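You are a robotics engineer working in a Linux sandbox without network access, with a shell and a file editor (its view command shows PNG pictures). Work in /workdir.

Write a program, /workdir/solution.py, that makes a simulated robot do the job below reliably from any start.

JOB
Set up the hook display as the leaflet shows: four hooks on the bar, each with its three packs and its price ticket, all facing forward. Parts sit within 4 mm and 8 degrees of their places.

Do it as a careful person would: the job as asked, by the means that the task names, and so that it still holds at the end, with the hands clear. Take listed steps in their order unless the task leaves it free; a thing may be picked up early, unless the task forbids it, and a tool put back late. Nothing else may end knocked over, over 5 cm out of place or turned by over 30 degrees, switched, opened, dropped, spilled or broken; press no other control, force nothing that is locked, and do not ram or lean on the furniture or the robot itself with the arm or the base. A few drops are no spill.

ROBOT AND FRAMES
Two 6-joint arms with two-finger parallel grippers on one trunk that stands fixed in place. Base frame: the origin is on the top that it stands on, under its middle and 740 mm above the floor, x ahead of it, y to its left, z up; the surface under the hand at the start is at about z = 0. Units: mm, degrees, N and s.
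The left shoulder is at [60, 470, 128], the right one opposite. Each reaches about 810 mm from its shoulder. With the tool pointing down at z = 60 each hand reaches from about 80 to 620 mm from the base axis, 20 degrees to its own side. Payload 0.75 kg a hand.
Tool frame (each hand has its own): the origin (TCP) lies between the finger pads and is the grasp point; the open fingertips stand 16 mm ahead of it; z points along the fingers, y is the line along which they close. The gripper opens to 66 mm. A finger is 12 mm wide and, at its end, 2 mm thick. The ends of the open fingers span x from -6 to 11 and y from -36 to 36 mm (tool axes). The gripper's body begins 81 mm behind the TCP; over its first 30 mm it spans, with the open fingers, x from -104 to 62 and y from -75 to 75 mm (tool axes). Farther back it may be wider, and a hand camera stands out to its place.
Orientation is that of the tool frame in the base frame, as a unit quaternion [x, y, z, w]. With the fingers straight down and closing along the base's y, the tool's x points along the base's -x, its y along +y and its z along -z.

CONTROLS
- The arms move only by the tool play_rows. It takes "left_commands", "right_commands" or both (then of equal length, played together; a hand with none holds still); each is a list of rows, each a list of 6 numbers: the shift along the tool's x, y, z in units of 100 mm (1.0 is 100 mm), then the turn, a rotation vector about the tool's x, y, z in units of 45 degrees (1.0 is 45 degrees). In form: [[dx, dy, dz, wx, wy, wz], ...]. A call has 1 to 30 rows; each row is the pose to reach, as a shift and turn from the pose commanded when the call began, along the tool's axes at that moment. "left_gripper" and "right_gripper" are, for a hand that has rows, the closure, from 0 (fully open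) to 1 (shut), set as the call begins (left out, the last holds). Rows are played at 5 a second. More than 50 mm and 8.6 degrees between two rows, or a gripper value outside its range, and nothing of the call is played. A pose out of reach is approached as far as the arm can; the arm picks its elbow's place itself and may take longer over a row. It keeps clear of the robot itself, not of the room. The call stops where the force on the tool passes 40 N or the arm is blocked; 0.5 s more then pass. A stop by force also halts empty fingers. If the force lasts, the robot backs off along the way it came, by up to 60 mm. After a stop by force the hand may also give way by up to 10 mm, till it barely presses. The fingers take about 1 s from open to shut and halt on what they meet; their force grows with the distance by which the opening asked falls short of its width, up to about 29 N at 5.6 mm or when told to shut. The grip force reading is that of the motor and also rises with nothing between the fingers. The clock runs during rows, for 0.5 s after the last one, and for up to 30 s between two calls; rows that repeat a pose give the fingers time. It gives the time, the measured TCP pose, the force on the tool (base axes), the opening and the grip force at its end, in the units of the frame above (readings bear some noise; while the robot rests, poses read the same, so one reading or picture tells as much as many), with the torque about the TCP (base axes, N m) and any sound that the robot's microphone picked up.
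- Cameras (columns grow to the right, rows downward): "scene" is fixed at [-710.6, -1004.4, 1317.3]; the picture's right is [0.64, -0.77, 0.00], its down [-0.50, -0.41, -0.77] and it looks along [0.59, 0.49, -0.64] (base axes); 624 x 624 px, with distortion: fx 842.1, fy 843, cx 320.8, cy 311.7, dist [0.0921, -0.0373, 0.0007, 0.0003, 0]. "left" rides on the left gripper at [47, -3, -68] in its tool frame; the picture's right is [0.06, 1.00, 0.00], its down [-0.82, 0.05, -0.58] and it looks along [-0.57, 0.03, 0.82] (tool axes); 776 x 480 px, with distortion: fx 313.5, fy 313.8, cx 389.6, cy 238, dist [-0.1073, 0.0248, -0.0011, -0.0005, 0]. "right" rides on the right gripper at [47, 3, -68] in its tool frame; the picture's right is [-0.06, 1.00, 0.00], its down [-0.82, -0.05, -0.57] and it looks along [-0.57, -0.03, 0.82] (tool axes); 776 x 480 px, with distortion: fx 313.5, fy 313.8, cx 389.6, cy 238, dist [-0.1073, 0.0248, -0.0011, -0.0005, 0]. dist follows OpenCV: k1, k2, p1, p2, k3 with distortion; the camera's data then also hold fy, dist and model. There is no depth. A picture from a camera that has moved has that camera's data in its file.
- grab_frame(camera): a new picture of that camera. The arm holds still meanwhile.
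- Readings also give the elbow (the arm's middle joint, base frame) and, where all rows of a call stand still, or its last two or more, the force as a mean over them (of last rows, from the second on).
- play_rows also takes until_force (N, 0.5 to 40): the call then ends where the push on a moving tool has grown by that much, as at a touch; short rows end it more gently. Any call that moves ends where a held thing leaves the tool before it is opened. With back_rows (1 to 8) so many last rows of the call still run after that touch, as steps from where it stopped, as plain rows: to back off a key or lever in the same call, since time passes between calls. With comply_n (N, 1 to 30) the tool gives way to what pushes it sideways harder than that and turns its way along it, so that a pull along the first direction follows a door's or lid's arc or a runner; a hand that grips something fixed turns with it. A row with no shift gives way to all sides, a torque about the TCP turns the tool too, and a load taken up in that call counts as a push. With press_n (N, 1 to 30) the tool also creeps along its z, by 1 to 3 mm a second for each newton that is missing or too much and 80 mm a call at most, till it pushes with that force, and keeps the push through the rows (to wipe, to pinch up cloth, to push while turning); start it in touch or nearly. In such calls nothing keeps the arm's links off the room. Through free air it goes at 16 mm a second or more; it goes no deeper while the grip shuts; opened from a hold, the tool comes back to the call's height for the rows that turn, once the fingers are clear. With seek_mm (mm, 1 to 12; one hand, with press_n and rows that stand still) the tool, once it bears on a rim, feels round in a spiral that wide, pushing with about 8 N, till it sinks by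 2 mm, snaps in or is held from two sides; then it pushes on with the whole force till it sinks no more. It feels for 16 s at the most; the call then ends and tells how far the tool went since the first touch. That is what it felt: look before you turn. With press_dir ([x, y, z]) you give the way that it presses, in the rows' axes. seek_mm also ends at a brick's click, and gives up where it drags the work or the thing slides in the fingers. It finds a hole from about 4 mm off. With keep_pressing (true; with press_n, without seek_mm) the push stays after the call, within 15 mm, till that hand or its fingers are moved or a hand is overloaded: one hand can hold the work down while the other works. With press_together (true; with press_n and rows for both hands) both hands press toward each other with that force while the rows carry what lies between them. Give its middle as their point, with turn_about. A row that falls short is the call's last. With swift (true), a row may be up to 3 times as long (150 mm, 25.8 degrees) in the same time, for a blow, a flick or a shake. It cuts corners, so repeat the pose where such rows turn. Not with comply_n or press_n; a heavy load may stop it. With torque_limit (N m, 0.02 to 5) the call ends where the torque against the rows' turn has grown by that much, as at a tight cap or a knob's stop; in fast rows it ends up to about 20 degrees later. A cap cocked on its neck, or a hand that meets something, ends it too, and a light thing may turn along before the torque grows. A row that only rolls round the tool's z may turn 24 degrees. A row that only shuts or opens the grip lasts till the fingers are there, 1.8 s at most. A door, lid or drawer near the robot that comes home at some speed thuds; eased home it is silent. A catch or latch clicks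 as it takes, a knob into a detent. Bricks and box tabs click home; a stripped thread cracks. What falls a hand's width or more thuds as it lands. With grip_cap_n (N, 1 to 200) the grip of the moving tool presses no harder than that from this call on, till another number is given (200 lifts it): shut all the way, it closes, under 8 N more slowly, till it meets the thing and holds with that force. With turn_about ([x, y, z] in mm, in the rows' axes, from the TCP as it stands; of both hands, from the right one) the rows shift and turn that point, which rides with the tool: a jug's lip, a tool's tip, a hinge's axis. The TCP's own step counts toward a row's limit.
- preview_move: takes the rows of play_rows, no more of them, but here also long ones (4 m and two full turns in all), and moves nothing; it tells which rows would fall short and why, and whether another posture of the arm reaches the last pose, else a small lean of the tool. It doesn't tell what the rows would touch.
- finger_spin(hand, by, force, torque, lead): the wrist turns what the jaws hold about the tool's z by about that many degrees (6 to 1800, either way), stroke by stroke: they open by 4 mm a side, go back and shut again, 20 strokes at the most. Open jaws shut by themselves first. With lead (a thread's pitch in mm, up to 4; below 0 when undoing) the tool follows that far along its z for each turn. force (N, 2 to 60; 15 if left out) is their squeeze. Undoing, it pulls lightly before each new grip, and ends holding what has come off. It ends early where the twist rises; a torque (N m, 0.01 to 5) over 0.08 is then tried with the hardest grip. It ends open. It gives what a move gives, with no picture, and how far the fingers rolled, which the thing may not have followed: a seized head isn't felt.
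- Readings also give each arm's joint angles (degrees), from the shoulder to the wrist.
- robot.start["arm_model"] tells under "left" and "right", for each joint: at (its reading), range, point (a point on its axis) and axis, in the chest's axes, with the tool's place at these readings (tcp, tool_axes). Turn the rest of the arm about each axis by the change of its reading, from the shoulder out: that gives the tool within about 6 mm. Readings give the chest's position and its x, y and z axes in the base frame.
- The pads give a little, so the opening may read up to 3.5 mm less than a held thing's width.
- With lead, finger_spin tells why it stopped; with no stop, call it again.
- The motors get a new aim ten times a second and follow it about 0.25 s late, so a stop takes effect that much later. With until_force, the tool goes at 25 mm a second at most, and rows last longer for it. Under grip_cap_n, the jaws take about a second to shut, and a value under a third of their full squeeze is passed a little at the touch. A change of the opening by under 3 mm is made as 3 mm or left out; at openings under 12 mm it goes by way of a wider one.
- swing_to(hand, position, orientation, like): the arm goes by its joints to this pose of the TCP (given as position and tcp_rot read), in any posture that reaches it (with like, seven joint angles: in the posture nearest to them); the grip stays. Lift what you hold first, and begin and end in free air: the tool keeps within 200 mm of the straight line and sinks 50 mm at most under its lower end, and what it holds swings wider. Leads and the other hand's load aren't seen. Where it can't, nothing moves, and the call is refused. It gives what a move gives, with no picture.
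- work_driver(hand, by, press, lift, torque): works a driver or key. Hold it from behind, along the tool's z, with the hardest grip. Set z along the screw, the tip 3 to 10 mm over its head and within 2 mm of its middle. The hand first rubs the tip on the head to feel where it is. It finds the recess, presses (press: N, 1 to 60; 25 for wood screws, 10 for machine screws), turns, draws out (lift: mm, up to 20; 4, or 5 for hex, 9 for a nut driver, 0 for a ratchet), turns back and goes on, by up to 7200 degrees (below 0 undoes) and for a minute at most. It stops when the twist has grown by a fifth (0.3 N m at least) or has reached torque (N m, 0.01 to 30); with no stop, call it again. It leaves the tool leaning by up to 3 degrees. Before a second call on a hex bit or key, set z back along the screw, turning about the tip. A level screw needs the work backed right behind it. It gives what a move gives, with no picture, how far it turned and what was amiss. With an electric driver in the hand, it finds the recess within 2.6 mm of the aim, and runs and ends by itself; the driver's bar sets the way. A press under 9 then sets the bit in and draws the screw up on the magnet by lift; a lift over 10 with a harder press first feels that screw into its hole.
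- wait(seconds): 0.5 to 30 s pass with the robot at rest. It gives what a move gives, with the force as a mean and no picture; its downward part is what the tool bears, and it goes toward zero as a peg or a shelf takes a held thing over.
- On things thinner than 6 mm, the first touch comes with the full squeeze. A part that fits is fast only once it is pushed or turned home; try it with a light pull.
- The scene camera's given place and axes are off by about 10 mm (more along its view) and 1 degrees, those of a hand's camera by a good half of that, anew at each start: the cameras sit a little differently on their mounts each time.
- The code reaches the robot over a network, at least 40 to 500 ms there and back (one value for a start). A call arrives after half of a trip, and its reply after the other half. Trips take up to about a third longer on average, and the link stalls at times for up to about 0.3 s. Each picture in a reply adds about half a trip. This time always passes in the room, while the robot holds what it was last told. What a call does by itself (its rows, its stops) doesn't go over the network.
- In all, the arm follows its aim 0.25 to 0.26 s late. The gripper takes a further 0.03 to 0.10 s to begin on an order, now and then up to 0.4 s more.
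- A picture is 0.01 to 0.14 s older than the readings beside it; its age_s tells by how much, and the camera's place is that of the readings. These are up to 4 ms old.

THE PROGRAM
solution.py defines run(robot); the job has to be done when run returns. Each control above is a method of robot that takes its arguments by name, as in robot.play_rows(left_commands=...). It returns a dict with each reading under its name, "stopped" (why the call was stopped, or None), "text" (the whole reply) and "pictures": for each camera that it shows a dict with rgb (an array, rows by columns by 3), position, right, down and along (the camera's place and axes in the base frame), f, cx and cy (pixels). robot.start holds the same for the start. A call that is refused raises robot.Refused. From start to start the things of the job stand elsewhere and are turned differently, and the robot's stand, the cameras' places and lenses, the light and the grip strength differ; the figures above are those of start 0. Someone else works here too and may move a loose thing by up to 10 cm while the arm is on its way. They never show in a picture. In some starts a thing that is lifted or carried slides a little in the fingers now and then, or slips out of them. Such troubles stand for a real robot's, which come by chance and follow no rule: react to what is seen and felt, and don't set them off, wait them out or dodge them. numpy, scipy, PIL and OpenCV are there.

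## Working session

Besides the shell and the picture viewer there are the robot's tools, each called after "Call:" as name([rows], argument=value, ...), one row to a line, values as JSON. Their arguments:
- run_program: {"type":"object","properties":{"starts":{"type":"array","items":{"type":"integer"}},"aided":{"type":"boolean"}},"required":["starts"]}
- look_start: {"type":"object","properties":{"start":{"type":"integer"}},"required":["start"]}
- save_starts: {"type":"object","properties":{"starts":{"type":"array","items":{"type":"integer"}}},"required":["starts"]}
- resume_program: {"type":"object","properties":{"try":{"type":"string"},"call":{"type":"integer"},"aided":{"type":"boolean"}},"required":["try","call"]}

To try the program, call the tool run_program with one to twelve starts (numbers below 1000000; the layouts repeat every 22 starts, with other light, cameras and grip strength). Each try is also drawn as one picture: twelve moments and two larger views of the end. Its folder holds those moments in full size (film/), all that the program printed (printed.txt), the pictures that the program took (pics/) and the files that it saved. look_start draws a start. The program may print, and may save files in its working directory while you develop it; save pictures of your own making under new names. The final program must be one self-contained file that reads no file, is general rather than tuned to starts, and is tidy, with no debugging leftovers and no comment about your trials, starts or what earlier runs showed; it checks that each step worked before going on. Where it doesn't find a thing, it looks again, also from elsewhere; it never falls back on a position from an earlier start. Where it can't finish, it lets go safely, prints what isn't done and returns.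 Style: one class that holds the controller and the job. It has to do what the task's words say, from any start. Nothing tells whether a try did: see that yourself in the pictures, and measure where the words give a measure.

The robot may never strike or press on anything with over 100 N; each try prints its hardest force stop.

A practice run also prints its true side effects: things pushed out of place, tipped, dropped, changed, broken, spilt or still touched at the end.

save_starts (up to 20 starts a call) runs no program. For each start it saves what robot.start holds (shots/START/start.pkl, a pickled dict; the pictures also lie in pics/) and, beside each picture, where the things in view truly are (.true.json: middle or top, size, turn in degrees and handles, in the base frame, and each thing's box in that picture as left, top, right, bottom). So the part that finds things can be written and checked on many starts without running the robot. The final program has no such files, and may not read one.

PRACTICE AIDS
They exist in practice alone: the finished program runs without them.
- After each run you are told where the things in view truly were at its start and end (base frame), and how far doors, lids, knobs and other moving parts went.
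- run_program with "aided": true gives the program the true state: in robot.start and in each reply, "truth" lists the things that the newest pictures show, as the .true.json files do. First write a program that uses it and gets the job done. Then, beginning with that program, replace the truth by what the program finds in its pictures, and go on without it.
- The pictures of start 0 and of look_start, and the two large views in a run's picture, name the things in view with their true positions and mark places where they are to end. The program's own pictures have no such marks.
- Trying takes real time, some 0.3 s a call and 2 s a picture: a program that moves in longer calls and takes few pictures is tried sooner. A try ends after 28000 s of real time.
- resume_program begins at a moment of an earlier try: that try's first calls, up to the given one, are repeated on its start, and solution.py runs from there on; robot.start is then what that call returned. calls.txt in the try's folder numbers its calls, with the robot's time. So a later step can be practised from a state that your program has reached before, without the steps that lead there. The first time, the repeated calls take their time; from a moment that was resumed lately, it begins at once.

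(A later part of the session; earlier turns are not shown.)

```bash
cd /workdir && cat src/b_arm.py src/b_things.py
```

```text
# ----------------------------------------------------------------------------------------- arms

class Estimate:
    """Unknown numbers that are learnt from linear measurements (a Kalman filter)."""

    def __init__(self, value, spread):
        self.value, self.doubt = np.array(value, float), np.diag(np.square(spread, dtype=float))

    def learn(self, slopes, measured, noise):
        gain = np.linalg.solve(slopes @ self.doubt @ slopes.T + noise, slopes @ self.doubt).T
        self.value = self.value + gain @ (measured - slopes @ self.value)
        self.doubt = self.doubt - gain @ slopes @ self.doubt


def camera_pose(picture):
    """The pose of a hand's camera, turned so that its picture is upright."""
    axes = np.array([picture['right'], picture['down'], picture['along']]).T * [-1, -1, 1]
    return pose(picture['position'], Rotation.from_matrix(axes).as_matrix())


class Arm:
    """What is known of one arm: kinematics, errors of its readings, friction, camera and load.

    Its joints are waist, shoulder, elbow, forearm roll, wrist pitch and wrist roll.
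    """

    def __init__(self, name, start):
        model = start['arm_model'][name]
        chest = np.array(start['chest position'])
        self.name = name
        self.shoulder, elbow, wrist = np.array(model['point'])[[1, 3, 5]] + chest
        self.side = np.sign(self.shoulder[1])
        self.upper, self.fore = np.linalg.norm(elbow - self.shoulder), np.linalg.norm(wrist - elbow)
        self.hand = np.linalg.norm(model['tcp'] + chest - wrist)
        self.note(start)
        crook = self.angles[1] - model['at'][1]
        self.limits = (np.array(model['range'], float)[[0, 1, 3, 4, 5, 6]] + [11, -11]
                       + np.array([0, crook, -crook, 0, 0, 0])[:, None])
        self.limits[1, 1] += 8
        self.limits[2, 0], self.limits[4, 0] = 9, 14
        self.errors = Estimate(np.zeros(21), [1, 1, 1.5, 3, 3, 3, 0.5, 0.5, 0.5,
                                              3, 3, 3, 0.6, 0.6, 0.6, 7, 7, 3, 0.3, 0.3, 0.3])
        self.residue = np.zeros(6), np.zeros(6)
        self.lag = Estimate(np.r_[np.zeros(6), 0, 1, 0.5, 0.5, 0.2, 0, 0.28, 0.18, 0.4, 0.1, 0.1, 0.27,
                                  0, 0.44, 0, 0.1, 0, 0, np.zeros(6)],
                            np.repeat([0.15, 0.2, 0.08, 0.05, 0], 6))
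        self.lose_aim()
        self.stated_mount = inverse(self.read) @ camera_pose(start['pictures'][name])
        self.mount = self.stated_mount
        self.parked = self.joints(pose((260, self.side * 480, 330), pointing(0, 10)))
        self.away = False  # from that parking place
        self.view = None  # its latest picture
        self.load, self.grip = None, None  # the part that it holds, and how

    def note(self, reply):
        self.read = pose(reply[self.name + '_position'],
                         Rotation.from_quat(reply[self.name + '_tcp_rot']).as_matrix())
        self.width = reply[self.name + '_gripper_width']

    def joints(self, tool):
        """Joint angles with the elbow up and the wrist bent down; out of reach, a straight arm."""
        wrist = tool[:3, 3] - tool[:3, 2] * self.hand - self.shoulder
        cosine = (wrist @ wrist - self.upper ** 2 - self.fore ** 2) / (2 * self.upper * self.fore)
        bend = math.acos(min(max(cosine, -1), 1))
        waist = math.atan2(wrist[1], wrist[0])
        lean = (math.atan2(math.hypot(wrist[0], wrist[1]), wrist[2])
                - math.atan2(self.fore * math.sin(bend), self.upper + self.fore * math.cos(bend)))
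        cw, sw, cp, sp = math.cos(waist), math.sin(waist), math.cos(lean + bend), math.sin(lean + bend)
        local = np.array([[cp * cw, cp * sw, -sp], [-sw, cw, 0], [sp * cw, sp * sw, cp]]) @ tool[:3, :3]
        return np.degrees([waist, lean, bend, math.atan2(local[1, 2], local[0, 2]),
                           math.acos(min(max(local[2, 2], -1), 1)), math.atan2(local[2, 1], -local[2, 0])])

    def frames(self, joints):
        """The pose of each link, at its near end, and that of the tool."""
        frames, at = [], pose(self.shoulder)
        for axis, by, length in zip(JOINT_AXES, joints, (0, self.upper, self.fore, 0, self.hand, 0)):
            frames.append(at @ pose(rotation=turn(axis * by)))
            at = shifted(frames[-1], frames[-1][:3, 2] * length)
        return np.array(frames)

    def slack(self, joints):
        """Degrees to the nearest end of a joint's range."""
        return min((joints - self.limits[:, 0]).min(), (self.limits[:, 1] - joints).min())

    def levers(self, joints):
        """How the tool moves for a degree of each joint, and a measure of each joint's load."""
        frames = self.frames(joints)
        points, axes = frames[:, :3, 3], np.einsum('kij,kj->ki', frames[:, :3, :3], JOINT_AXES)
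        masses = np.array([(points[1] + points[2]) / 2, (points[2] + points[4]) / 2, (points[4] + points[5]) / 2])
        carried = np.array([[1, 1, 1], [1, 1, 1], [0, 1, 1], [0, 0, 1], [0, 0, 1], [0, 0, 0]])
        moments = np.cross(carried @ masses - carried.sum(1)[:, None] * points, -Z)
        return (np.vstack([np.radians(np.cross(axes, points[5] - points)).T, axes.T]),
                (moments * axes).sum(1) / [800, 800, 400, 100, 100, 100])

    def error_slopes(self, read):
        """How joint offsets, sag, and offsets of tool and base would move the tool."""
        levers, loads = self.levers(self.joints(read))
        return np.hstack([levers, (levers * loads)[:, [1, 2, 4]], np.kron(np.eye(2), read[:3, :3]),
                          leverage(read[:3, 3] - self.shoulder)])

    def error(self, read):
        joints, rest = self.residue
        fading = np.exp(-np.sum((self.joints(read) - joints) ** 2) / (2 * 35 ** 2))
        return self.error_slopes(read) @ self.errors.value + rest * fading

    def truly(self, read):
        return nudged(read, self.error(read), read[:3, 3])

    def reading_for(self, tool):
        read = tool
        for _ in range(3):
            read = nudged(tool, -self.error(read), tool[:3, 3])
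        return read

    @property
    def tool(self):
        return self.truly(self.read)

    @property
    def angles(self):
        return self.joints(self.read)

    def calibrate(self, tool, doubt):
        """Learns from the tool's true pose, as a picture showed it."""
        slopes, measured = self.error_slopes(self.read), difference(tool, self.read)
        self.errors.learn(slopes, measured, 4 * doubt + np.diag([0.8] * 3 + [0.15] * 3) ** 2)
        self.residue = self.angles, measured - slopes @ self.errors.value

    def lag_slopes(self, joints, ways):
        """Terms of the angle between each joint and its command after a move these ways: offset,
        sag, friction, and friction under load."""
        loads = self.levers(joints)[1]
        return np.hstack([np.diag(term) for term in (np.ones(6), loads, -ways, -ways * abs(loads))])

    def command(self, joints, ways):
        """The pose to command so that the joints, in spite of sag and friction, get there."""
        return self.frames(joints - self.lag_slopes(joints, ways) @ self.lag.value[:-6])[5]

    def learn_lag(self, ways):
        """Learns those terms from where a move ended, and the error of the commanded pose as tracked here."""
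        joints = self.angles
        levers, surprise = self.levers(joints)[0], difference(self.command(joints, ways), self.aim)
        slopes = np.hstack([levers @ self.lag_slopes(joints, ways), leverage(self.read[:3, 3] - self.aim_pivot)])
        rounding = np.diag([0.3] * 3 + [0.06] * 3) ** 2
        stray = levers.T @ np.linalg.solve(levers @ levers.T + 20 * rounding, surprise)
        noise = np.where(ways != 0, 0.18, 0.8) ** 2 * (1 + (stray / 0.5) ** 2)
        self.lag.doubt[:6, :6] += np.eye(6) * 0.02 ** 2
        self.lag.learn(slopes, slopes @ self.lag.value + surprise, levers * noise @ levers.T + rounding)
        self.aim = nudged(self.aim, self.lag.value[-6:], self.aim_pivot)
        self.lag.value[-6:] = 0

    def lose_aim(self):
        """Guesses the commanded pose anew, as at the start or after a call was cut short."""
        self.aim_pivot = self.read[:3, 3]
        self.lag.doubt[-6:], self.lag.doubt[:, -6:] = 0, 0
        self.lag.doubt[-6:, -6:] = np.diag([4, 4, 5, 0.7, 0.7, 0.5]) ** 2
        self.aim = self.command(self.angles, np.zeros(6))

    def reach(self, tool, slack=-1.0):
        """The joint readings that bring the tool truly to a pose, or None."""
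        joints = self.joints(self.reading_for(tool))
        return joints if self.slack(joints) >= slack else None

    def links(self, tool, width):
        """The shapes of the fingers and of the hand, then of the four links behind it, with their poses."""
        return hand(tool, width) + list(zip((WRIST, CUFF, FOREARM, UPPER_ARM), self.frames(self.joints(tool))[4:0:-1]))

    def laden(self, joints):
        """The same at some joint readings, with the fingers as they are now, led by the load."""
        tool = self.truly(self.frames(joints)[5])
        load = [(self.load.shape, tool @ inverse(self.grip.tool))] if self.load else []
        return load + self.links(tool, self.width)

    def bodies(self):
        return [Body(*link) for link in self.laden(self.angles)]


# --------------------------------------------------------------------------------------- things

COLOURS = ('green', 'blue', 'red', 'yellow')  # from left to right on the leaflet
NOTCHES = (135, 45, -45, -135)  # along the bar, from its middle
PACK_SIZES = {'green': (50, 104), 'blue': (46, 124), 'red': (44, 134), 'yellow': (48, 114)}
HUES = {  # middle and span of the hue; least saturation where it is vivid, and where it has a sheen
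    'green': (83, 23, 0.33, 0.24), 'blue': (214, 15, 0.23, 0.19),
    'red': (4, 16, 0.33, 0.24), 'yellow': (44, 10, 0.55, 0.3)}
PACK_PLACES = (17, 45, 73)  # of each pack's middle, in front of its hook's plate
HALF_TURN = pose(rotation=turn(Z * 180))
BAR_TOP = 205.0
FIRM = 2  # grips that cost less than this are good enough to fit a part
HEADROOM = 150.0  # no loose thing is as tall as this
HANG = 21.3  # from the middle of the prong down to the carton that hangs on it
PLATE = 8.2  # from the middle of a hook's head to its front
PRONG = np.array([(-PLATE, 0, -17.2), (-96.7, 0, -14.3), (-108.3, 0, -9.6)])  # root, bend and tip


def on_prong(ahead):
    """The middle of the prong, so far in front of the plate."""
    return PRONG[0] + unit(PRONG[1] - PRONG[0]) * ahead


def stand_shape():
    """Origin: on the table under the middle of the bar."""
    top = BAR_TOP
    solids = [prism([(-5, 173), (5, 173), (5, top - 3), (2.5, top), (-2.5, top), (-5, top - 3)], 1, -190.5, 190.5),
              block((13, 18), (-190.5, 190.5), (2.5, 182.4))]
    for s in (1, -1):
        solids += [block((-9.7, 20), (s * 190.5, s * 205.5), (2.5, 208.1)),
                   block((-135.5, 35.4), (s * 183, s * 213.6), (0, 2.5))]
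        solids += [prism([(y + s * 16.9, top), (y + s * 24, top), (y + s * 21.5, top + 4.9),
                          (y + s * 19.4, top + 4.9)], 0, -5, 5) for y in NOTCHES]
    return Shape(solids, 1.0)


def rail_shape():
    solids = [block((-5, 5), (-120.5, 120.5), (43, 71.8))]
    for s in (1, -1):
        solids += [block((-7.7, 7.7), (s * 120.5, s * 129.6), (2.5, 78)),
                   block((-30.3, 30.3), (s * 112.8, s * 137.1), (0, 2.5))]
    return Shape(solids, 1.5)


def leaflet_shape():
    """Origin: the middle of its lower edge. Only its front is used to find it."""
    shape = Shape([prism([(0, 2), (190, 0), (152, 264)], 1, -215, 215)], 1.5)
    shape.real &= shape.points @ (264, 0, -152) < 1
    return shape


def hook_shape():
    """Origin: the middle of the seat that rests on the bar."""
    wide = (-15, 15)
    return Shape([block((-PLATE, -5.5), wide, (-30, 0)),
                  prism([(5.5, 0), (PLATE, 0), (PLATE, -16.2), (7.3, -16.2), (5.5, -13.7)], 1, *wide),
                  block((-PLATE, -2), wide, (0, 16)), block((2, PLATE), wide, (0, 16)),
                  block((-2, 2), (10.7, 15), (0, 16)), block((-2, 2), (-15, -10.7), (0, 16)),
                  block((-2, 2), (-10.7, 10.7), (0, 2)),
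                  rod(PRONG[0], PRONG[1] - X / 2, 2.5), rod(PRONG[1], PRONG[2], 2.5)], 0.7)


def pack_shape(width, height):
    """Origin: the middle of the carton's top, where the tab with the hole stands."""
    solids = [block((-13, 13), (-width / 2, width / 2), (32.3 - height, 0)), block((-1, 1), (-8, 8), (0, 6))]
    for s in (1, -1):
        solids += [block((-1, 1), (s * 8, s * (width / 2 - 2)), (0, 32.3)),
                   prism([(0, 25), (s * 8, 17), (s * 8, 32.3), (0, 32.3)], 0, -1, 1)]
    return Shape(solids, 0.8)


def ticket_shape():
    """Origin: the middle of the card's lower edge, where the stem begins."""
    return Shape([block((-1.5, 1.5), (-31, 31), (0, 33)), block((-1.5, 1.5), (-10, 10), (-13, 0))], 0.7)


def finger_shape(side):
    """One finger in tool axes, with its pad at y = 0."""
    rings = np.array([[(-2.5, 0, 16), (7.5, 0, 16), (7.5, 1.5, 16), (-2.5, 1.5, 16)],
                      [(-14.8, 3.4, -18.5), (14.1, 3.8, -18.5), (14.4, 16.9, -18.5), (-14.8, 16.9, -18.5)],
                      [(-28, 6, -54), (28, 5, -54), (28, 26, -54), (-28, 26, -54)],
                      [(-24, 6, -81), (24, 5, -81), (24, 28, -81), (-24, 28, -81)]]) * [1, side, 1]
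    shape = Shape([Solid(a, b) for a, b in zip(rings, rings[1:])], 0.5)
    shape.real &= shape.points[:, 2] > -17
    shape.may_graze = True
    return shape


def fingers(width):
    return [(FINGERS[side], pose(Y * side * width / 2)) for side in (1, -1)]


def hand(tool, width):
    return [(shape, tool @ at) for shape, at in fingers(width)] + [(HAND, tool)]


STAND, HOOK = stand_shape(), hook_shape()
FIXTURES = {  # each with the place, from the stand, near which it is looked for, and how widely
    'rail': (rail_shape(), (50, 385, 0), 6), 'rack': (Shape([block((-50, 50), (-85, 85), (0, 15.7))], 1), (5, -365, 0), 6),
    'leaflet': (leaflet_shape(), (85, -410, 0), 18)}
RACK_SOCKETS = [(x, y, 17) for x in (-28, 28) for y in (-48, 48)]
TABLE = np.array([(-500, -650), (300, 650)])  # its corners, from the stand
DISPLAY = Shape([block((-112, 10), (-162, 162), (60, 225))], 4)  # the space that hooks and packs will fill
WALL = Shape([block((300, 340), (-900, 900), (0, 700))], 50)
MAST = Shape([rod((-10, 0, 0), (-10, 0, 95), 58), rod((0, 0, 80), (-170, 0, 640), 42)], 6)
SOCKET = Shape([rod((0, 0, 0), (0, 0, 14), 112), rod((0, 0, 0), (0, 0, 170), 74),
                block((-190, 0), (-70, 70), (0, 60))], 6)
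FINGERTIP = np.array([2.5, 0, 16])  # its middle, in tool axes
FINGERS = {side: finger_shape(side) for side in (1, -1)}
YOKE = Shape([block((-26, 26), (-77, 77), (-108, -80))], 4)
HAND = Shape(YOKE.solids + [block((-40, 38), (-28, 28), (-100, -81)), block((36, 66), (-15, 15), (-96, -63)),
                            block((-107, -36), (-26, 26), (-146, -96)), block((-41, 22), (-28, 28), (-140, -100))], 4)
SPINE = Shape([block((-3, 3), (-3, 3), (-200, 10))], 4)  # the hand's middle line
WRIST = Shape([block((-41, 19), (-30, 30), (22, 62)), block((-20, 20), (-32, 32), (-26, 22))], 4)
CUFF = Shape([block((-23, 23), (-43, 27), (-113, -42)), block((-22, 22), (-28, 28), (-42, 20))], 4)
FOREARM = Shape([block((-18, 18), (-18, 18), (40, 187)), block((-32, 32), (-42, 42), (-30, 40))], 4)
UPPER_ARM = Shape([rod((0, 0, 140), (0, 0, 320), 42)], 8)


class Grip:
    """A way to hold a part: the tool's pose in the part's frame, and the width between the pads.
    Fingers that meet the part askew may turn it square as they close, which gives the other pose."""

    def __init__(self, tip, axes, width, cost, skew=(0, 0, 0), hold=None, shares=None):
        self.hold, self.shares = hold, shares  # what it was made from, unless it is a usual one
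        self.tool = pose(tip - axes @ FINGERTIP, axes)
        self.other = nudged(self.tool, np.r_[0, 0, 0, skew], tip)
        self.skew, self.cost = np.linalg.norm(skew), cost
        slant = math.radians(min(self.skew, 60))
        self.width = width / math.cos(slant) + 14 * math.tan(slant)
        self.opening = min(self.width + (13 if hold else 22), 66)
        self.least = max(width - 4.5, 0.3 * width)  # below this reading the fingers are empty

    def closed(self, miss, width):
        """The grip as it is once the fingers, which missed their aim a little, have shut to a width."""
        grip = copy.copy(self)
        if width < (self.least + self.width) / 2:
            grip.tool, grip.other = self.other, self.tool
        grip.tool, grip.width = grip.tool @ inverse(pose(miss[:3, 3] * [1, 0, 1], turn(turn_of(miss) * Y))), width
        return grip


def fan(centre, depth, closing, width, cost, angles, straight=-Z):
    """Grips that close along one axis and come from several directions, the camera either side."""
    grips = []
    for a, side in itertools.product(angles, (1, -1)):
        approach = turn(closing * -a) @ straight
        axes = np.array([np.cross(closing * side, approach), closing * side, approach]).T
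        grips.append(Grip(centre + approach * depth, axes, width, cost + 0.2 * (side < 0) + min(abs(a - 10), 90) / 60))
    return grips


class Hold(collections.namedtuple('Hold', 'low high normal width skew')):
    """Two opposite faces, or a rod along x if there is no normal, that fingers can pinch: the box
    where their tips may be, and how far askew they may come."""

    def grip(self, shares, axes):
        closing = axes[:, 1]
        if self.normal is None:
            tip, normal = self.low + (self.high - self.low) * shares[0] + 4 * axes[:, 2], unit(closing * [0, 1, 1])
        else:
            tip, normal = self.low + np.subtract(self.high, self.low) * shares, self.normal * np.sign(closing @ self.normal)
        skew = angle(closing, normal)
        return Grip(tip, axes, self.width, FIRM + 0.5 + skew / 20, unit(np.cross(closing, normal)) * skew, self, shares)


class Kind:
    """A kind of part: its looks, the ways it rests (upright first) and the ways to hold it, the point
    of it that matters in fitting it, and the play (mm and degrees) that it has once it is fitted."""

    def __init__(self, name, colour, shape, rests, grips, holds, *, squeeze, point, play):
        self.name, self.colour, self.shape, self.holds = name, colour, shape, holds
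        self.squeeze, self.point, self.play = squeeze, np.array(point, float), np.array(play)
        self.rests = np.array([grounded(shape, turn(Y * pitch) @ turn(X * roll)) for roll, pitch in rests])
        self.skin, self.normals = shape.skin(500)
        self.printed = np.zeros(len(self.skin), bool)
        real = np.flatnonzero(shape.real)
        self.sample = real[np.argsort(shape.rank[real])[:300 if colour is None else 130]]
        room = Room([Body(shape, pose(Z * 1000))])
        self.grips = [grip for grip in grips if room.clear(hand(shifted(grip.tool, Z * 1000), grip.opening), 4)]

    def __str__(self):
        return ' '.join(filter(None, (self.colour, self.name)))


def hook_kind():
    around = range(-180, 180, 15)
    grips = (fan((0, 0, 12), 5.5, Y, 30, 0, range(-20, 56, 5)) + fan((0, 0, 5), 3, Y, 30, 0.5, around)
             + fan((0, 0, 6), 5, X, 2 * PLATE, 1, around))
    for a in range(0, 360, 30):
        grips += fan(on_prong(30), 6, turn(X * a) @ Y, 5.2, 2.5, (-30, 0, 30), turn(X * a) @ -Z)
    holds = [Hold((-3, 0, -9), (3, 0, 9), Y, 30, 14), Hold((0, -7, -9), (0, 7, 9), X, 2 * PLATE, 40),
             Hold(on_prong(12), PRONG[1], None, 5.2, 55), Hold(PRONG[1], PRONG[1:].mean(0), None, 5.2, 45)]
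    return Kind('hook', None, HOOK, [(0, -8.7), (90, 0), (-90, 0), (0, 0), (180, -13), (0, 48)], grips, holds,
                squeeze=200, point=(0, 0, -12), play=(0.5, 2, 0.2, 0.3, 0.8, 1))


def pack_kind(colour):
    width, height = PACK_SIZES[colour]
    around, half = range(-120, 121, 15), width / 2
    grips = (fan((0, 0, -6), 8, Y, width, 0.3, range(-40, 41, 5)) + fan((0, 0, -16), 6, Y, width, 0, around)
             + fan((0, 0, -14), 8, X, 26, 1, around))
    for side in (1, -1):
        grips += fan((0, side * (half - 9), 26), 7, X, 2, 3, range(-60, 61, 15))
        grips += fan((0, side * (half - 10), -16), 6, X, 26, 1.2, [side * a for a in range(45, 121, 15)])
    holds = [Hold((0, 9 - half, 8), (0, half - 9, 25), X, 2, 52), Hold((-5, 0, 42 - height), (5, 0, -9), Y, width, 12),
             Hold((0, 13 - half, 42 - height), (0, half - 13, -9), X, 26, 25)]
    kind = Kind('pack', colour, pack_shape(width, height), [(0, 0), (0, 90), (90, 0)], grips, holds,
                squeeze=12, point=Z * HANG, play=(3, 2, 0.6, 2, 0.6, 2))
    kind.printed = (abs(kind.normals[:, 0]) > 0.9) & (kind.skin[:, 2] < 0)
    return kind


def ticket_kind(colour):
    grips = [grip for y in (0, -17, 17) for grip in fan((0, y, 22), 8, X, 3, abs(y) / 40, range(-60, 61, 10))]
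    for y, side, a in itertools.product((-22, 22), (1, -1), range(-60, 61, 15)):
        depth = (1.3 - 5 * abs(math.sin(math.radians(a)))) / math.cos(math.radians(a))
        grips += fan((0, y, 16.5), depth, Z, 33, 3 + abs(a) / 40, [a], X * side)
    holds = [Hold((0, -24, 6), (0, 24, 27), X, 3, 15)]
    kind = Kind('ticket', colour, ticket_shape(), [(0, 90)], grips, holds,
                squeeze=7, point=(0, 0, -13), play=(0.6, 1.5, 0.4, 0.6, 2, 2))
    kind.printed = (abs(kind.normals[:, 0]) > 0.9) & (kind.skin[:, 2] > 0)
    return kind


HOOKS = hook_kind()
PACKS = {colour: pack_kind(colour) for colour in COLOURS}
TICKETS = {colour: ticket_kind(colour) for colour in COLOURS}
COUNTS = {HOOKS: 4, **{kind: 3 for kind in PACKS.values()}, **{kind: 1 for kind in TICKETS.values()}}


class Part(Body):
    """A hook, pack or ticket."""

    def __init__(self, kind, at):
        super().__init__(kind.shape, at)
        self.kind = kind
        self.slot = None  # its place on the display, once it is there
        self.front = 0.0  # evidence that the printed front is where its pose says
        self.nearest = np.inf  # distance of the picture that its pose comes from
        self.seen = -1  # number of the last picture that showed it
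        self.doubt_left = 1.0  # falls as pictures bear it out
        self.reachable = False  # known to stay within reach while the display fills
        self.grips = []  # those found for where it is now, beyond the usual ones
        self.looks, self.moves, self.searches, self.failures = 0, 0, 0, 0

    def surroundings(self):
        """Some points just off its surface."""
        return apply(self.pose, (self.kind.skin + 2 * self.kind.normals)[::len(self.kind.skin) // 12])

    def leave(self, slot):
        """Notes that it was put down, in a slot or on the table."""
        self.slot, self.nearest, self.reachable, self.grips, self.searches = slot, np.inf, False, [], 0
        self.moves += 1
        if slot:
            slot.part = self

    @property
    def placed(self):
        return self.slot is not None and self.slot.kind is self.kind and self.pose[0, 0] > 0

    @property
    def trusted(self):
        return self.doubt_left < 0.25 or self.looks > 4

    @property
    def unsure(self):
        return not self.trusted or self.kind.colour is not None and self.front < 0.6 and self.looks < 4


class Slot:
    """A place on the display. Those of packs and tickets belong to that of a hook."""

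    def __init__(self, kind, place, name, hook=None):
        self.kind, self.name, self.hook = kind, name, hook
        self.place = np.array(place, float)  # for a hook on the table, else on the hook
        self.part = None
        self.failures, self.adjustments = 0, 0

    @property
    def filled(self):
        return self.part is not None and self.part.placed

    @property
    def nominal(self):
        return pose(self.place + (self.hook.place if self.hook else 0))

    def rest(self):
        """The pose in which its part comes to rest, on its hook as that now hangs."""
        if self.hook is None:
            return pose(self.place + (-0.4, 0, 0), turn(Y * -1.9))
        at = (self.hook.part.pose if self.hook.part else self.hook.rest()) @ pose(self.place)
        return pose(np.r_[self.nominal[0, 3], at[1:3, 3]]) if self.kind.name == 'pack' else at

    def way(self):
        """The poses that a part passes on its way in."""
        if self.hook is None:
            return [pose(self.place + step) for step in ((-24, 0, 25), (-0.5, 0, 22), (0, 0, 0))]
        if self.kind.name == 'ticket':
            return [self.rest() @ pose(Z * rise) for rise in (30, 18, 0)]
        tip, bend = apply(self.hook.part.pose if self.hook.part else self.hook.rest(), [PRONG[2], PRONG[1]])
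        end = self.rest()[:3, 3]
        return [pose(point) for point in (tip - (20, 0, 13), tip - Z * 13, bend - Z * 14, end + Z * 6, end + Z * 2)]

    def error(self):
        """Shift and turn of its part from where it belongs."""
        return difference(self.part.pose, self.nominal, self.kind.shape.middle)


def display_slots(origin):
    """All places in the leaflet's steps: hooks, three rounds of packs, tickets."""
    hooks = [Slot(HOOKS, origin + (0, y, BAR_TOP), f'hook {k + 1}') for k, y in enumerate(NOTCHES)]
    steps = [[Slot(PACKS[colour], on_prong(ahead) - Z * HANG, f'{colour} pack {k + 1}', hook)
              for colour, hook in zip(COLOURS, hooks)] for k, ahead in enumerate(PACK_PLACES)]
    tickets = [Slot(TICKETS[colour], (0, 0, 16), f'{colour} ticket', hook) for colour, hook in zip(COLOURS, hooks)]
    return [hooks] + steps + [tickets]
```

```bash
cd /workdir && cat src/c_vision.py
```

```text
# ------------------------------------------------------------------------------------- pictures

class View:
    """A picture without distortion, turned upright, and the pose of the camera that took it."""

    maps = {}
    numbers = itertools.count()

    def __init__(self, picture):
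        height, width = picture['rgb'].shape[:2]
        self.size = np.array([int(width * 1.16), int(height * 1.1)])
        self.f = picture['f']
        self.centre = (self.size - 1) / 2
        key = (picture['f'], picture['cx'], picture['cy'])
        if key not in View.maps:
            lens = np.array([[self.f, 0, picture['cx']], [0, picture.get('fy', self.f), picture['cy']], [0, 0, 1]])
            plain = np.array([[-self.f, 0, self.centre[0]], [0, -self.f, self.centre[1]], [0, 0, 1]])
            u, v = cv2.initUndistortRectifyMap(lens, np.array(picture.get('dist', np.zeros(5)), float),
                                               None, plain, tuple(self.size), cv2.CV_32FC1)
            View.maps[key] = u, v, (u > 2) & (u < width - 3) & (v > 2) & (v < height - 3)
        u, v, self.valid = View.maps[key]
        self.rgb = cv2.remap(np.ascontiguousarray(picture['rgb']), u, v, cv2.INTER_CUBIC,
                             borderMode=cv2.BORDER_REPLICATE)
        self.smooth = cv2.GaussianBlur(self.rgb.astype(np.float32), (0, 0), 0.8)
        self.pose = camera_pose(picture)
        self.pivot = np.zeros(3)
        self.anchor, self.spread = self.pose, None
        self.riders = []  # (shape, pose in the camera's frame) of what moves with the camera
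        self.number, self.located = next(View.numbers), False
        self._ridges = {}
        hue, saturation, value = cv2.split(cv2.cvtColor(self.smooth / 255, cv2.COLOR_RGB2HSV))
        coloured = self.valid & (saturation * value > 0.075)
        self.tint = {colour: coloured & (abs(wrap(hue - middle)) < span) & (saturation > least)
                     for colour, (middle, span, _, least) in HUES.items()}
        self.paint = {colour: tint & (saturation > HUES[colour][2]) for colour, tint in self.tint.items()}

    loosen = Body.loosen

    def gradients(self, image):
        """Twice the direction of the edge at each pixel, as cosine and sine, and its strength."""
        gx, gy = (cv2.Sobel(image, -1, *d, scale=0.125) for d in ((1, 0), (0, 1)))
        total = np.ones((1, 3), np.float32)
        c, s = cv2.transform(gx * gx - gy * gy, total), cv2.transform(2 * gx * gy, total)
        energy = cv2.magnitude(c, s) + 1e-6
        floor = (2.0 + 0.022 * cv2.transform(image, total / 3)) ** 2
        return c / energy, s / energy, energy / (energy + floor)

    def ridges(self, shrink):
        """For eight directions, a shrunk map of how near an edge of that direction is."""
        if shrink not in self._ridges:
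            base = 2 if shrink > 2 else 1
            image = self.smooth if base == 1 else cv2.resize(self.smooth, None, fx=0.5, fy=0.5,
                                                             interpolation=cv2.INTER_AREA)
            c, s, strength = self.gradients(image)
            width = shrink // base
            maps = []
            for a in np.arange(8) * np.pi / 4:
                agree = np.maximum(c * math.cos(a) + s * math.sin(a) - 0.6, 0) * 2.5
                spread = cv2.dilate(strength * agree, np.ones((width | 1,) * 2, np.uint8))
                small = cv2.resize(spread, tuple(self.size // shrink), interpolation=cv2.INTER_AREA)
                small = cv2.GaussianBlur(small, (0, 0), 0.7)
                small -= 0.7 * cv2.blur(small, (11, 11))
                maps.append(cv2.copyMakeBorder(small, 1, 1, 1, 1, cv2.BORDER_CONSTANT))
            self._ridges[shrink] = np.array(maps)
        return self._ridges[shrink]

    def ridge_score(self, pixels, normals, shrink):
        """How well pixels with these normals lie on edges."""
        maps = self.ridges(shrink)
        high, wide = maps.shape[1:]
        direction = np.rint(np.arctan2(normals[..., 1], normals[..., 0]) * (8 / np.pi)).astype(np.int32) % 8
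        u = np.clip((pixels[..., 0] + 0.5) / shrink + 1, 0, wide - 1).astype(np.int32)
        v = np.clip((pixels[..., 1] + 0.5) / shrink + 1, 0, high - 1).astype(np.int32)
        return maps.ravel()[(direction * high + v) * wide + u]

    @property
    def eye(self):
        return self.pose[:3, 3]

    def project(self, points):
        """Pixels and depths of points."""
        local = (points - self.eye) @ self.pose[:3, :3]
        depth = local[..., 2]
        return local[..., :2] / np.maximum(depth, 1)[..., None] * self.f + self.centre, depth

    def rays(self, pixels):
        flat = (np.asarray(pixels, float) - self.centre) / self.f
        return np.concatenate([flat, np.ones(flat.shape[:-1] + (1,))], -1) @ self.pose[:3, :3].T

    def on_level(self, pixels, z):
        rays = self.rays(pixels)
        return self.eye + rays * ((z - self.eye[2]) / np.minimum(rays[..., 2:], -1e-3))

    def read(self, image, pixels, outside=0):
        """The values of an image at the nearest pixels."""
        at = np.rint(np.clip(pixels, -1, self.size)).astype(int)
        inside = ((at >= 0) & (at < self.size)).all(-1)
        at = np.clip(at, 0, self.size - 1)
        return np.where(inside, image[at[..., 1], at[..., 0]], outside)

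    def hidden(self, points, bodies, own=None):
        """Which points lie behind the bodies or behind what rides with the camera."""
        hidden = np.zeros(len(points), bool)
        rays = points - self.eye
        length = np.linalg.norm(rays, axis=1)
        rays = rays / length[:, None]
        placed = [(b.shape, b.pose, -0.15 if b is own else 0.4) for b in bodies]
        placed += [(shape, self.pose @ at, 0.8) for shape, at in self.riders]
        for shape, at, margin in placed:
            to = apply(at, shape.middle) - self.eye
            ahead = np.clip(rays @ to, 0, length)
            near = ~hidden & (to @ to - 2 * ahead * (rays @ to) + ahead ** 2 < (shape.radius + 1) ** 2)
            if near.any():
                back = inverse(at)
                hidden[near] = shape.hides(apply(back, self.eye), apply(back, points[near]), margin)
        return hidden

    def edges(self, body, others=(), gap=3.0):
        """Indices of a body's edge samples in sight, about a gap of pixels apart, and which of
        them lie on its outline."""
        shape = body.shape
        eye = apply(inverse(body.pose), self.eye)
        index = np.flatnonzero(shape.real)
        to_eye = eye - shape.points[index]
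        facing = np.einsum('nkj,nj->nk', shape.sides[index], to_eye) > 0
        outline = facing[:, 0] != facing[:, 1]
        keep = np.where(shape.rounded[index], outline, facing.any(1))
        index, outline = index[keep], outline[keep]
        points = apply(body.pose, shape.points[index])
        pixels, depth = self.project(points)
        ahead = self.project(points + shape.along[index] @ body.pose[:3, :3].T * shape.spacing)[0]
        keep = ((depth > 15) & (self.read(self.valid, pixels) > 0)
                & (shape.rank[index] * gap < np.linalg.norm(ahead - pixels, axis=1)))
        index, outline, points = index[keep], outline[keep], points[keep]
        keep = ~self.hidden(points, [body] + [b for b in others if b is not body], body)
        return index[keep], outline[keep]

    def trace(self, body, index):
        """Points, pixels and outward picture normals of edge samples."""
        shape, rotation = body.shape, body.pose[:3, :3]
        points = apply(body.pose, shape.points[index])
        across = np.cross(points - self.eye, shape.along[index] @ rotation.T)
        across *= np.where((across * (shape.sides[index].sum(1) @ rotation.T)).sum(1) < 0, -1, 1)[:, None]
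        return points, self.project(points)[0], unit(across @ self.pose[:3, :2])

    def rim(self, body, others=(), gap=3.0):
        """The same for the samples in sight on a body's outline."""
        index, outline = self.edges(body, others, gap)
        return self.trace(body, index[outline])

    def search(self, pixels, normals, reach):
        """Offset along each normal to the likeliest edge within reach, and that edge's strength."""
        half = int(np.ceil(reach)) + 2
        steps = np.arange(-half, half + 1)
        line = pixels[:, None] + normals[:, None] * steps[:, None]
        along = np.c_[normals[:, 1], -normals[:, 0]][:, None] * 1.3
        strips = [cv2.remap(self.smooth, (line + k * along).astype(np.float32), None, cv2.INTER_LINEAR,
                            borderMode=cv2.BORDER_REPLICATE) for k in (-1, 0, 1)]
        mean = sum(strips) / 3
        across = np.linalg.norm(mean[:, 2:] - mean[:, :-2], axis=2) / 2
        askew = np.linalg.norm(strips[2] - strips[0], axis=2)[:, 1:-1] / 2.6
        slope = np.maximum(across - askew, 0) / (2.0 + 0.022 * mean[:, 1:-1].mean(2))
        peak = (across[:, 1:-1] >= across[:, :-2]) & (across[:, 1:-1] > across[:, 2:])
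        strength = slope[:, 1:-1] ** 2 / (1 + slope[:, 1:-1] ** 2) * peak
        best = (strength * (1 + 0.1 * np.log1p(slope[:, 1:-1]))
                * np.exp(-(steps[2:-2] / reach) ** 2)).argmax(1)
        rows = np.arange(len(pixels))
        before, top, after = (across[rows, best + k] for k in range(3))
        fine = np.clip((before - after) / np.minimum(2 * (before - 2 * top + after), -1e-6), -0.5, 0.5)
        return steps[2:-2][best] + fine, strength[rows, best]

    def support(self, body, others=(), within=1.5):
        """The share of a body's outline that lies on edges, and how many samples are in sight."""
        _, pixels, normals = self.rim(body, others)
        if not len(pixels):
            return 0.0, 0
        offset, strength = self.search(pixels, normals, 2.0)
        return float(np.mean((abs(offset) < within) * np.minimum(strength / 0.5, 1))), len(pixels)

    def sees(self, body, points, normals, others):
        """Which points on a body's surface face the camera, which are in sight, and their pixels."""
        eye = apply(inverse(body.pose), self.eye)
        facing = (unit(eye - points) * normals).sum(1) > 0.15
        facing[facing] = ~body.shape.hides(eye, points[facing], -0.15)
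        points = apply(body.pose, points)
        pixels, depth = self.project(points)
        seen = facing & (depth > 15) & (self.read(self.valid, pixels) > 0)
        seen[seen] = ~self.hidden(points[seen], [b for b in others if b is not body])
        return facing, seen, pixels

    def rate(self, kind, poses, shrink, paint):
        """How well the edges, and a blurred mask of its colour, show a part at each of many poses."""
        shape, index = kind.shape, kind.sample
        local = (inverse(self.pose) @ poses)[:, :3].astype(np.float32)
        eyes = -np.einsum('nji,nj->ni', local[:, :, :3], local[:, :, 3])

        def facing(points, normals):
            return eyes @ normals.T.astype(np.float32) > (points * normals).sum(1)

        def placed(vectors, weight, n, m):
            return (local @ np.c_[vectors, np.full(len(vectors), weight)].T.astype(np.float32))[n, :, m]

        one, other = (facing(shape.points[index], shape.sides[index, k]) for k in (0, 1))
        n, m = np.nonzero(np.where(shape.rounded[index], one != other, one | other))
        points, along = placed(shape.points[index], 1, n, m), placed(shape.along[index], 0, n, m)
        flat = points[:, :2] / np.maximum(points[:, 2:], 1)
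        normals = (along[:, :2] - flat * along[:, 2:])[:, ::-1] * np.float32([1, -1])
        found = self.ridge_score(flat * self.f + self.centre, normals, shrink)
        score = np.bincount(n, found * np.minimum(np.hypot(*normals.T), 1), len(poses)) / len(n) * len(poses)
        if paint is not None:
            plain = np.flatnonzero(~kind.printed)[::4]
            n, m = np.nonzero(facing(kind.skin[plain], kind.normals[plain]))
            points = placed(kind.skin[plain], 1, n, m)
            found = self.read(paint, points[:, :2] / np.maximum(points[:, 2:], 1) * self.f + self.centre)
            score += 0.5 * np.bincount(n, found, len(poses)) / (np.bincount(n, None, len(poses)) + 2)
        return score

    def guesses(self, kind, pixels, rests, paint, dice, count=4000):
        """The few poses, best first, in which a part that rests in one of these ways on the table
        and covers some of these pixels matches the picture best."""
        def spun(poses, degrees):
            out = poses.copy()
            out[:, :3, :3] = Rotation.from_rotvec(degrees, degrees=True).as_matrix() @ poses[:, :3, :3]
            out[:, :3, 3] += (poses[:, :3, :3] - out[:, :3, :3]) @ kind.shape.middle
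            return out

        poses = spun(rests[dice.integers(len(rests), size=count)], np.outer(dice.uniform(0, 360, count), Z))
        marks = kind.skin[~kind.printed] if kind.colour else kind.shape.points[kind.shape.real]
        marks = np.einsum('nij,nj->ni', poses[:, :3, :3], dice.choice(marks, count)) + poses[:, :3, 3]
        poses[:, :3, 3] += self.on_level(dice.choice(pixels, count), marks[:, 2:]) - marks
        scale = np.median((poses[:, :3, 3] - self.eye) @ self.pose[:3, 2]) / self.f
        tumbling = len(rests) > 10
        ends = np.c_[[kind.shape.low, kind.shape.high], [1, 1]]
        for shrink, blur in ((8, 7), (8, 4), (4, 3), (4, 2), (2, 0)):
            order = np.argsort(-self.rate(kind, poses, shrink, paint))[:300]
            spots = (poses[order] @ ends.T).reshape(len(order), -1)
            leaders = []
            for k in range(len(order)):
                if (np.linalg.norm(spots[leaders] - spots[k], axis=1) > (blur or 5) * 1.5 * scale).all():
                    leaders.append(k)
                    if len(leaders) == 24:
                        break
            poses = poses[order[leaders]]
            if blur:
                step = 0.6 * blur * scale
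                jitter = dice.normal(size=(len(poses) * 40, 6)) * [1, 1, 0.3, 0.2, 0.2, 1.5]
                if tumbling:
                    jitter = dice.normal(size=jitter.shape) * [1, 1, 1, 3, 3, 1.5]
                tried = spun(np.repeat(poses, 40, 0), jitter[:, 3:] * step)
                tried[:, :3, 3] += jitter[:, :3] * step
                poses = np.vstack([poses, tried])
        return poses

    def silhouette(self, placed, grow=0):
        """Mask of the pixels that the given (shape, pose) pairs cover."""
        mask = np.zeros(self.size[::-1], np.uint8)
        for shape, at in placed:
            local = inverse(self.pose) @ at
            for solid in shape.solids:
                corners = apply(local, solid.corners)
                front = corners[:, 2] > 8
                if not front.any():
                    continue
                if not front.all():
                    a, b = corners[front][:, None], corners[~front][None]
                    cut = a + (b - a) * ((a[..., 2:] - 8) / (a[..., 2:] - b[..., 2:]))
                    corners = np.vstack([corners[front], cut.reshape(-1, 3)])
                pixels = corners[:, :2] / corners[:, 2:] * self.f + self.centre
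                cv2.fillConvexPoly(mask, cv2.convexHull((pixels * 8).astype(np.int32)), 1, shift=3)
        if grow:
            kernel = cv2.getStructuringElement(cv2.MORPH_ELLIPSE, (2 * abs(grow) + 1,) * 2)
            mask = cv2.dilate(mask, kernel) if grow > 0 else cv2.erode(mask, kernel)
        return mask > 0


def fit(views, bodies, others=(), reaches=(8, 5, 3, 2, 2), gap=3.0):
    """Moves the loosened views and bodies till the bodies' edges lie on those in the pictures."""
    loose = [item for item in (*views, *bodies) if item.spread is not None]
    slot = {id(item): slice(6 * k, 6 * k + 6) for k, item in enumerate(loose)}
    everything = list(bodies) + [b for b in others if b not in bodies]
    normal_matrix = np.zeros((6 * len(loose),) * 2)
    for reach in reaches:
        matches = []
        for view, body in itertools.product(views, bodies):
            if view.spread is None and body.spread is None:
                continue
            index, outline = view.edges(body, everything, gap)
            if len(index) > 3:
                _, pixels, normals = view.trace(body, index)
                offset, strength = view.search(pixels, normals, reach)
                matches.append((view, body, body.shape.points[index], normals,
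                                (pixels * normals).sum(1) + offset, strength * np.where(outline, 1, 0.7)))
        for scale in (0.6 * reach, 0.4 * reach, 0.3 * reach):
            normal_matrix = np.zeros((6 * len(loose),) * 2)
            pull = np.zeros(6 * len(loose))
            for item in loose:
                k = slot[id(item)]
                normal_matrix[k, k] = np.diag(item.spread ** -2.0)
                pull[k] = difference(item.anchor, item.pose, item.pivot) / item.spread ** 2
            for view, body, local, normals, found, strength in matches:
                points = apply(body.pose, local)
                pixels, depth = view.project(points)
                miss = found - (pixels * normals).sum(1)
                weight = strength / (1 + (miss / scale) ** 2) ** 2 / (0.6 * reach) ** 2
                lean = -((pixels - view.centre) * normals).sum(1) / view.f
                slope = np.c_[normals, lean] @ view.pose[:3, :3].T * (view.f / np.maximum(depth, 10))[:, None]
                rows = [(slot[id(item)], sign * np.c_[slope, np.radians(
                            np.cross(points - apply(item.pose, item.pivot), slope))])
                        for item, sign in ((view, -1), (body, 1)) if item.spread is not None]
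                for k, a in rows:
                    pull[k] += a.T @ (weight * miss)
                    for j, b in rows:
                        normal_matrix[k, j] += a.T @ (weight[:, None] * b)
            step = np.linalg.solve(normal_matrix, pull)
            for item in loose:
                item.pose = nudged(item.pose, step[slot[id(item)]], apply(item.pose, item.pivot))
    doubt = np.linalg.inv(normal_matrix)
    for item in loose:
        item.doubt = doubt[slot[id(item)], slot[id(item)]]


def hunt(view, item, bodies, others=(), tries=3):
    """Searches the spread of a loosened item (the view or one body) for the pose that the picture
    supports best, and leaves the item there. Returns that support."""
    everything = list(bodies) + [b for b in others if b not in bodies]
    dice = np.random.default_rng(0)
    traces = [view.trace(b, view.edges(b, everything, 4.0)[0]) for b in bodies]
    points, pixels, normals = (np.vstack([t[k] for t in traces]) for k in range(3))
    if len(points) < 10:
        return 0.0
    keep = dice.permutation(len(points))[:260]
    points, pixels, normals = points[keep], pixels[keep], normals[keep]
    start, pivot = item.pose, apply(item.pose, item.pivot)
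    sign = -0.1 if item is view else 0.1
    motion = np.array([(view.project(apply(nudged(np.eye(4), sign * e, pivot), points))[0] - pixels) * 10
                       for e in np.eye(6)])
    effect = np.einsum('kni,ni->kn', motion, normals)
    effect = effect @ effect.T / len(points)
    offset = difference(start, item.anchor, item.pivot)
    steps = np.vstack([np.zeros(6), dice.normal(size=(2500, 6)) * item.spread - offset])
    for shrink, blur in ((8, 7), (8, 4), (4, 3), (4, 2), (2, 1.2), (2, 0)):
        moved = pixels.astype(np.float32) + (steps @ motion.reshape(6, -1)).astype(np.float32).reshape(
            len(steps), -1, 2)
        score = view.ridge_score(moved, normals, shrink).mean(1)
        score -= 0.003 * (((steps + offset) / item.spread) ** 2).sum(1)
        leaders = []
        for k in np.argsort(-score)[:400]:
            gaps = steps[k] - np.array(leaders).reshape(-1, 6)
            if (np.einsum('ni,ij,nj->n', gaps, effect, gaps) > (blur or 3) ** 2).all():
                leaders.append(steps[k])
                if len(leaders) == 20:
                    break
        steps = np.array(leaders)
        if blur:
            scatter = np.linalg.inv(np.diag(3 / item.spread ** 2) + 4 * effect / blur ** 2)
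            jitter = dice.multivariate_normal(np.zeros(6), scatter, (len(steps), 70))
            steps = np.vstack([steps, (steps[:, None] + jitter).reshape(-1, 6)])
    held = [(x, x.spread) for x in (view, *bodies) if x is not item]
    for x, _ in held:
        x.spread = None
    results = []
    for step in steps[:tries]:
        item.pose = nudged(start, step, pivot)
        fit([view], bodies, others, (5, 3, 2, 2))
        found = np.array([view.support(b, everything) for b in bodies])
        total = found[:, 0] @ found[:, 1]
        stray = ((difference(item.pose, item.anchor, item.pivot) / item.spread) ** 2).sum()
        share = total / max(found[:, 1].sum(), 1)
        results.append((total / (found[:, 1].sum() + 20) - 0.003 * stray, share, item.pose, item.doubt))
    for x, spread in held:
        x.spread = spread
    _, share, item.pose, item.doubt = max(results, key=lambda r: r[0])
    return share
```

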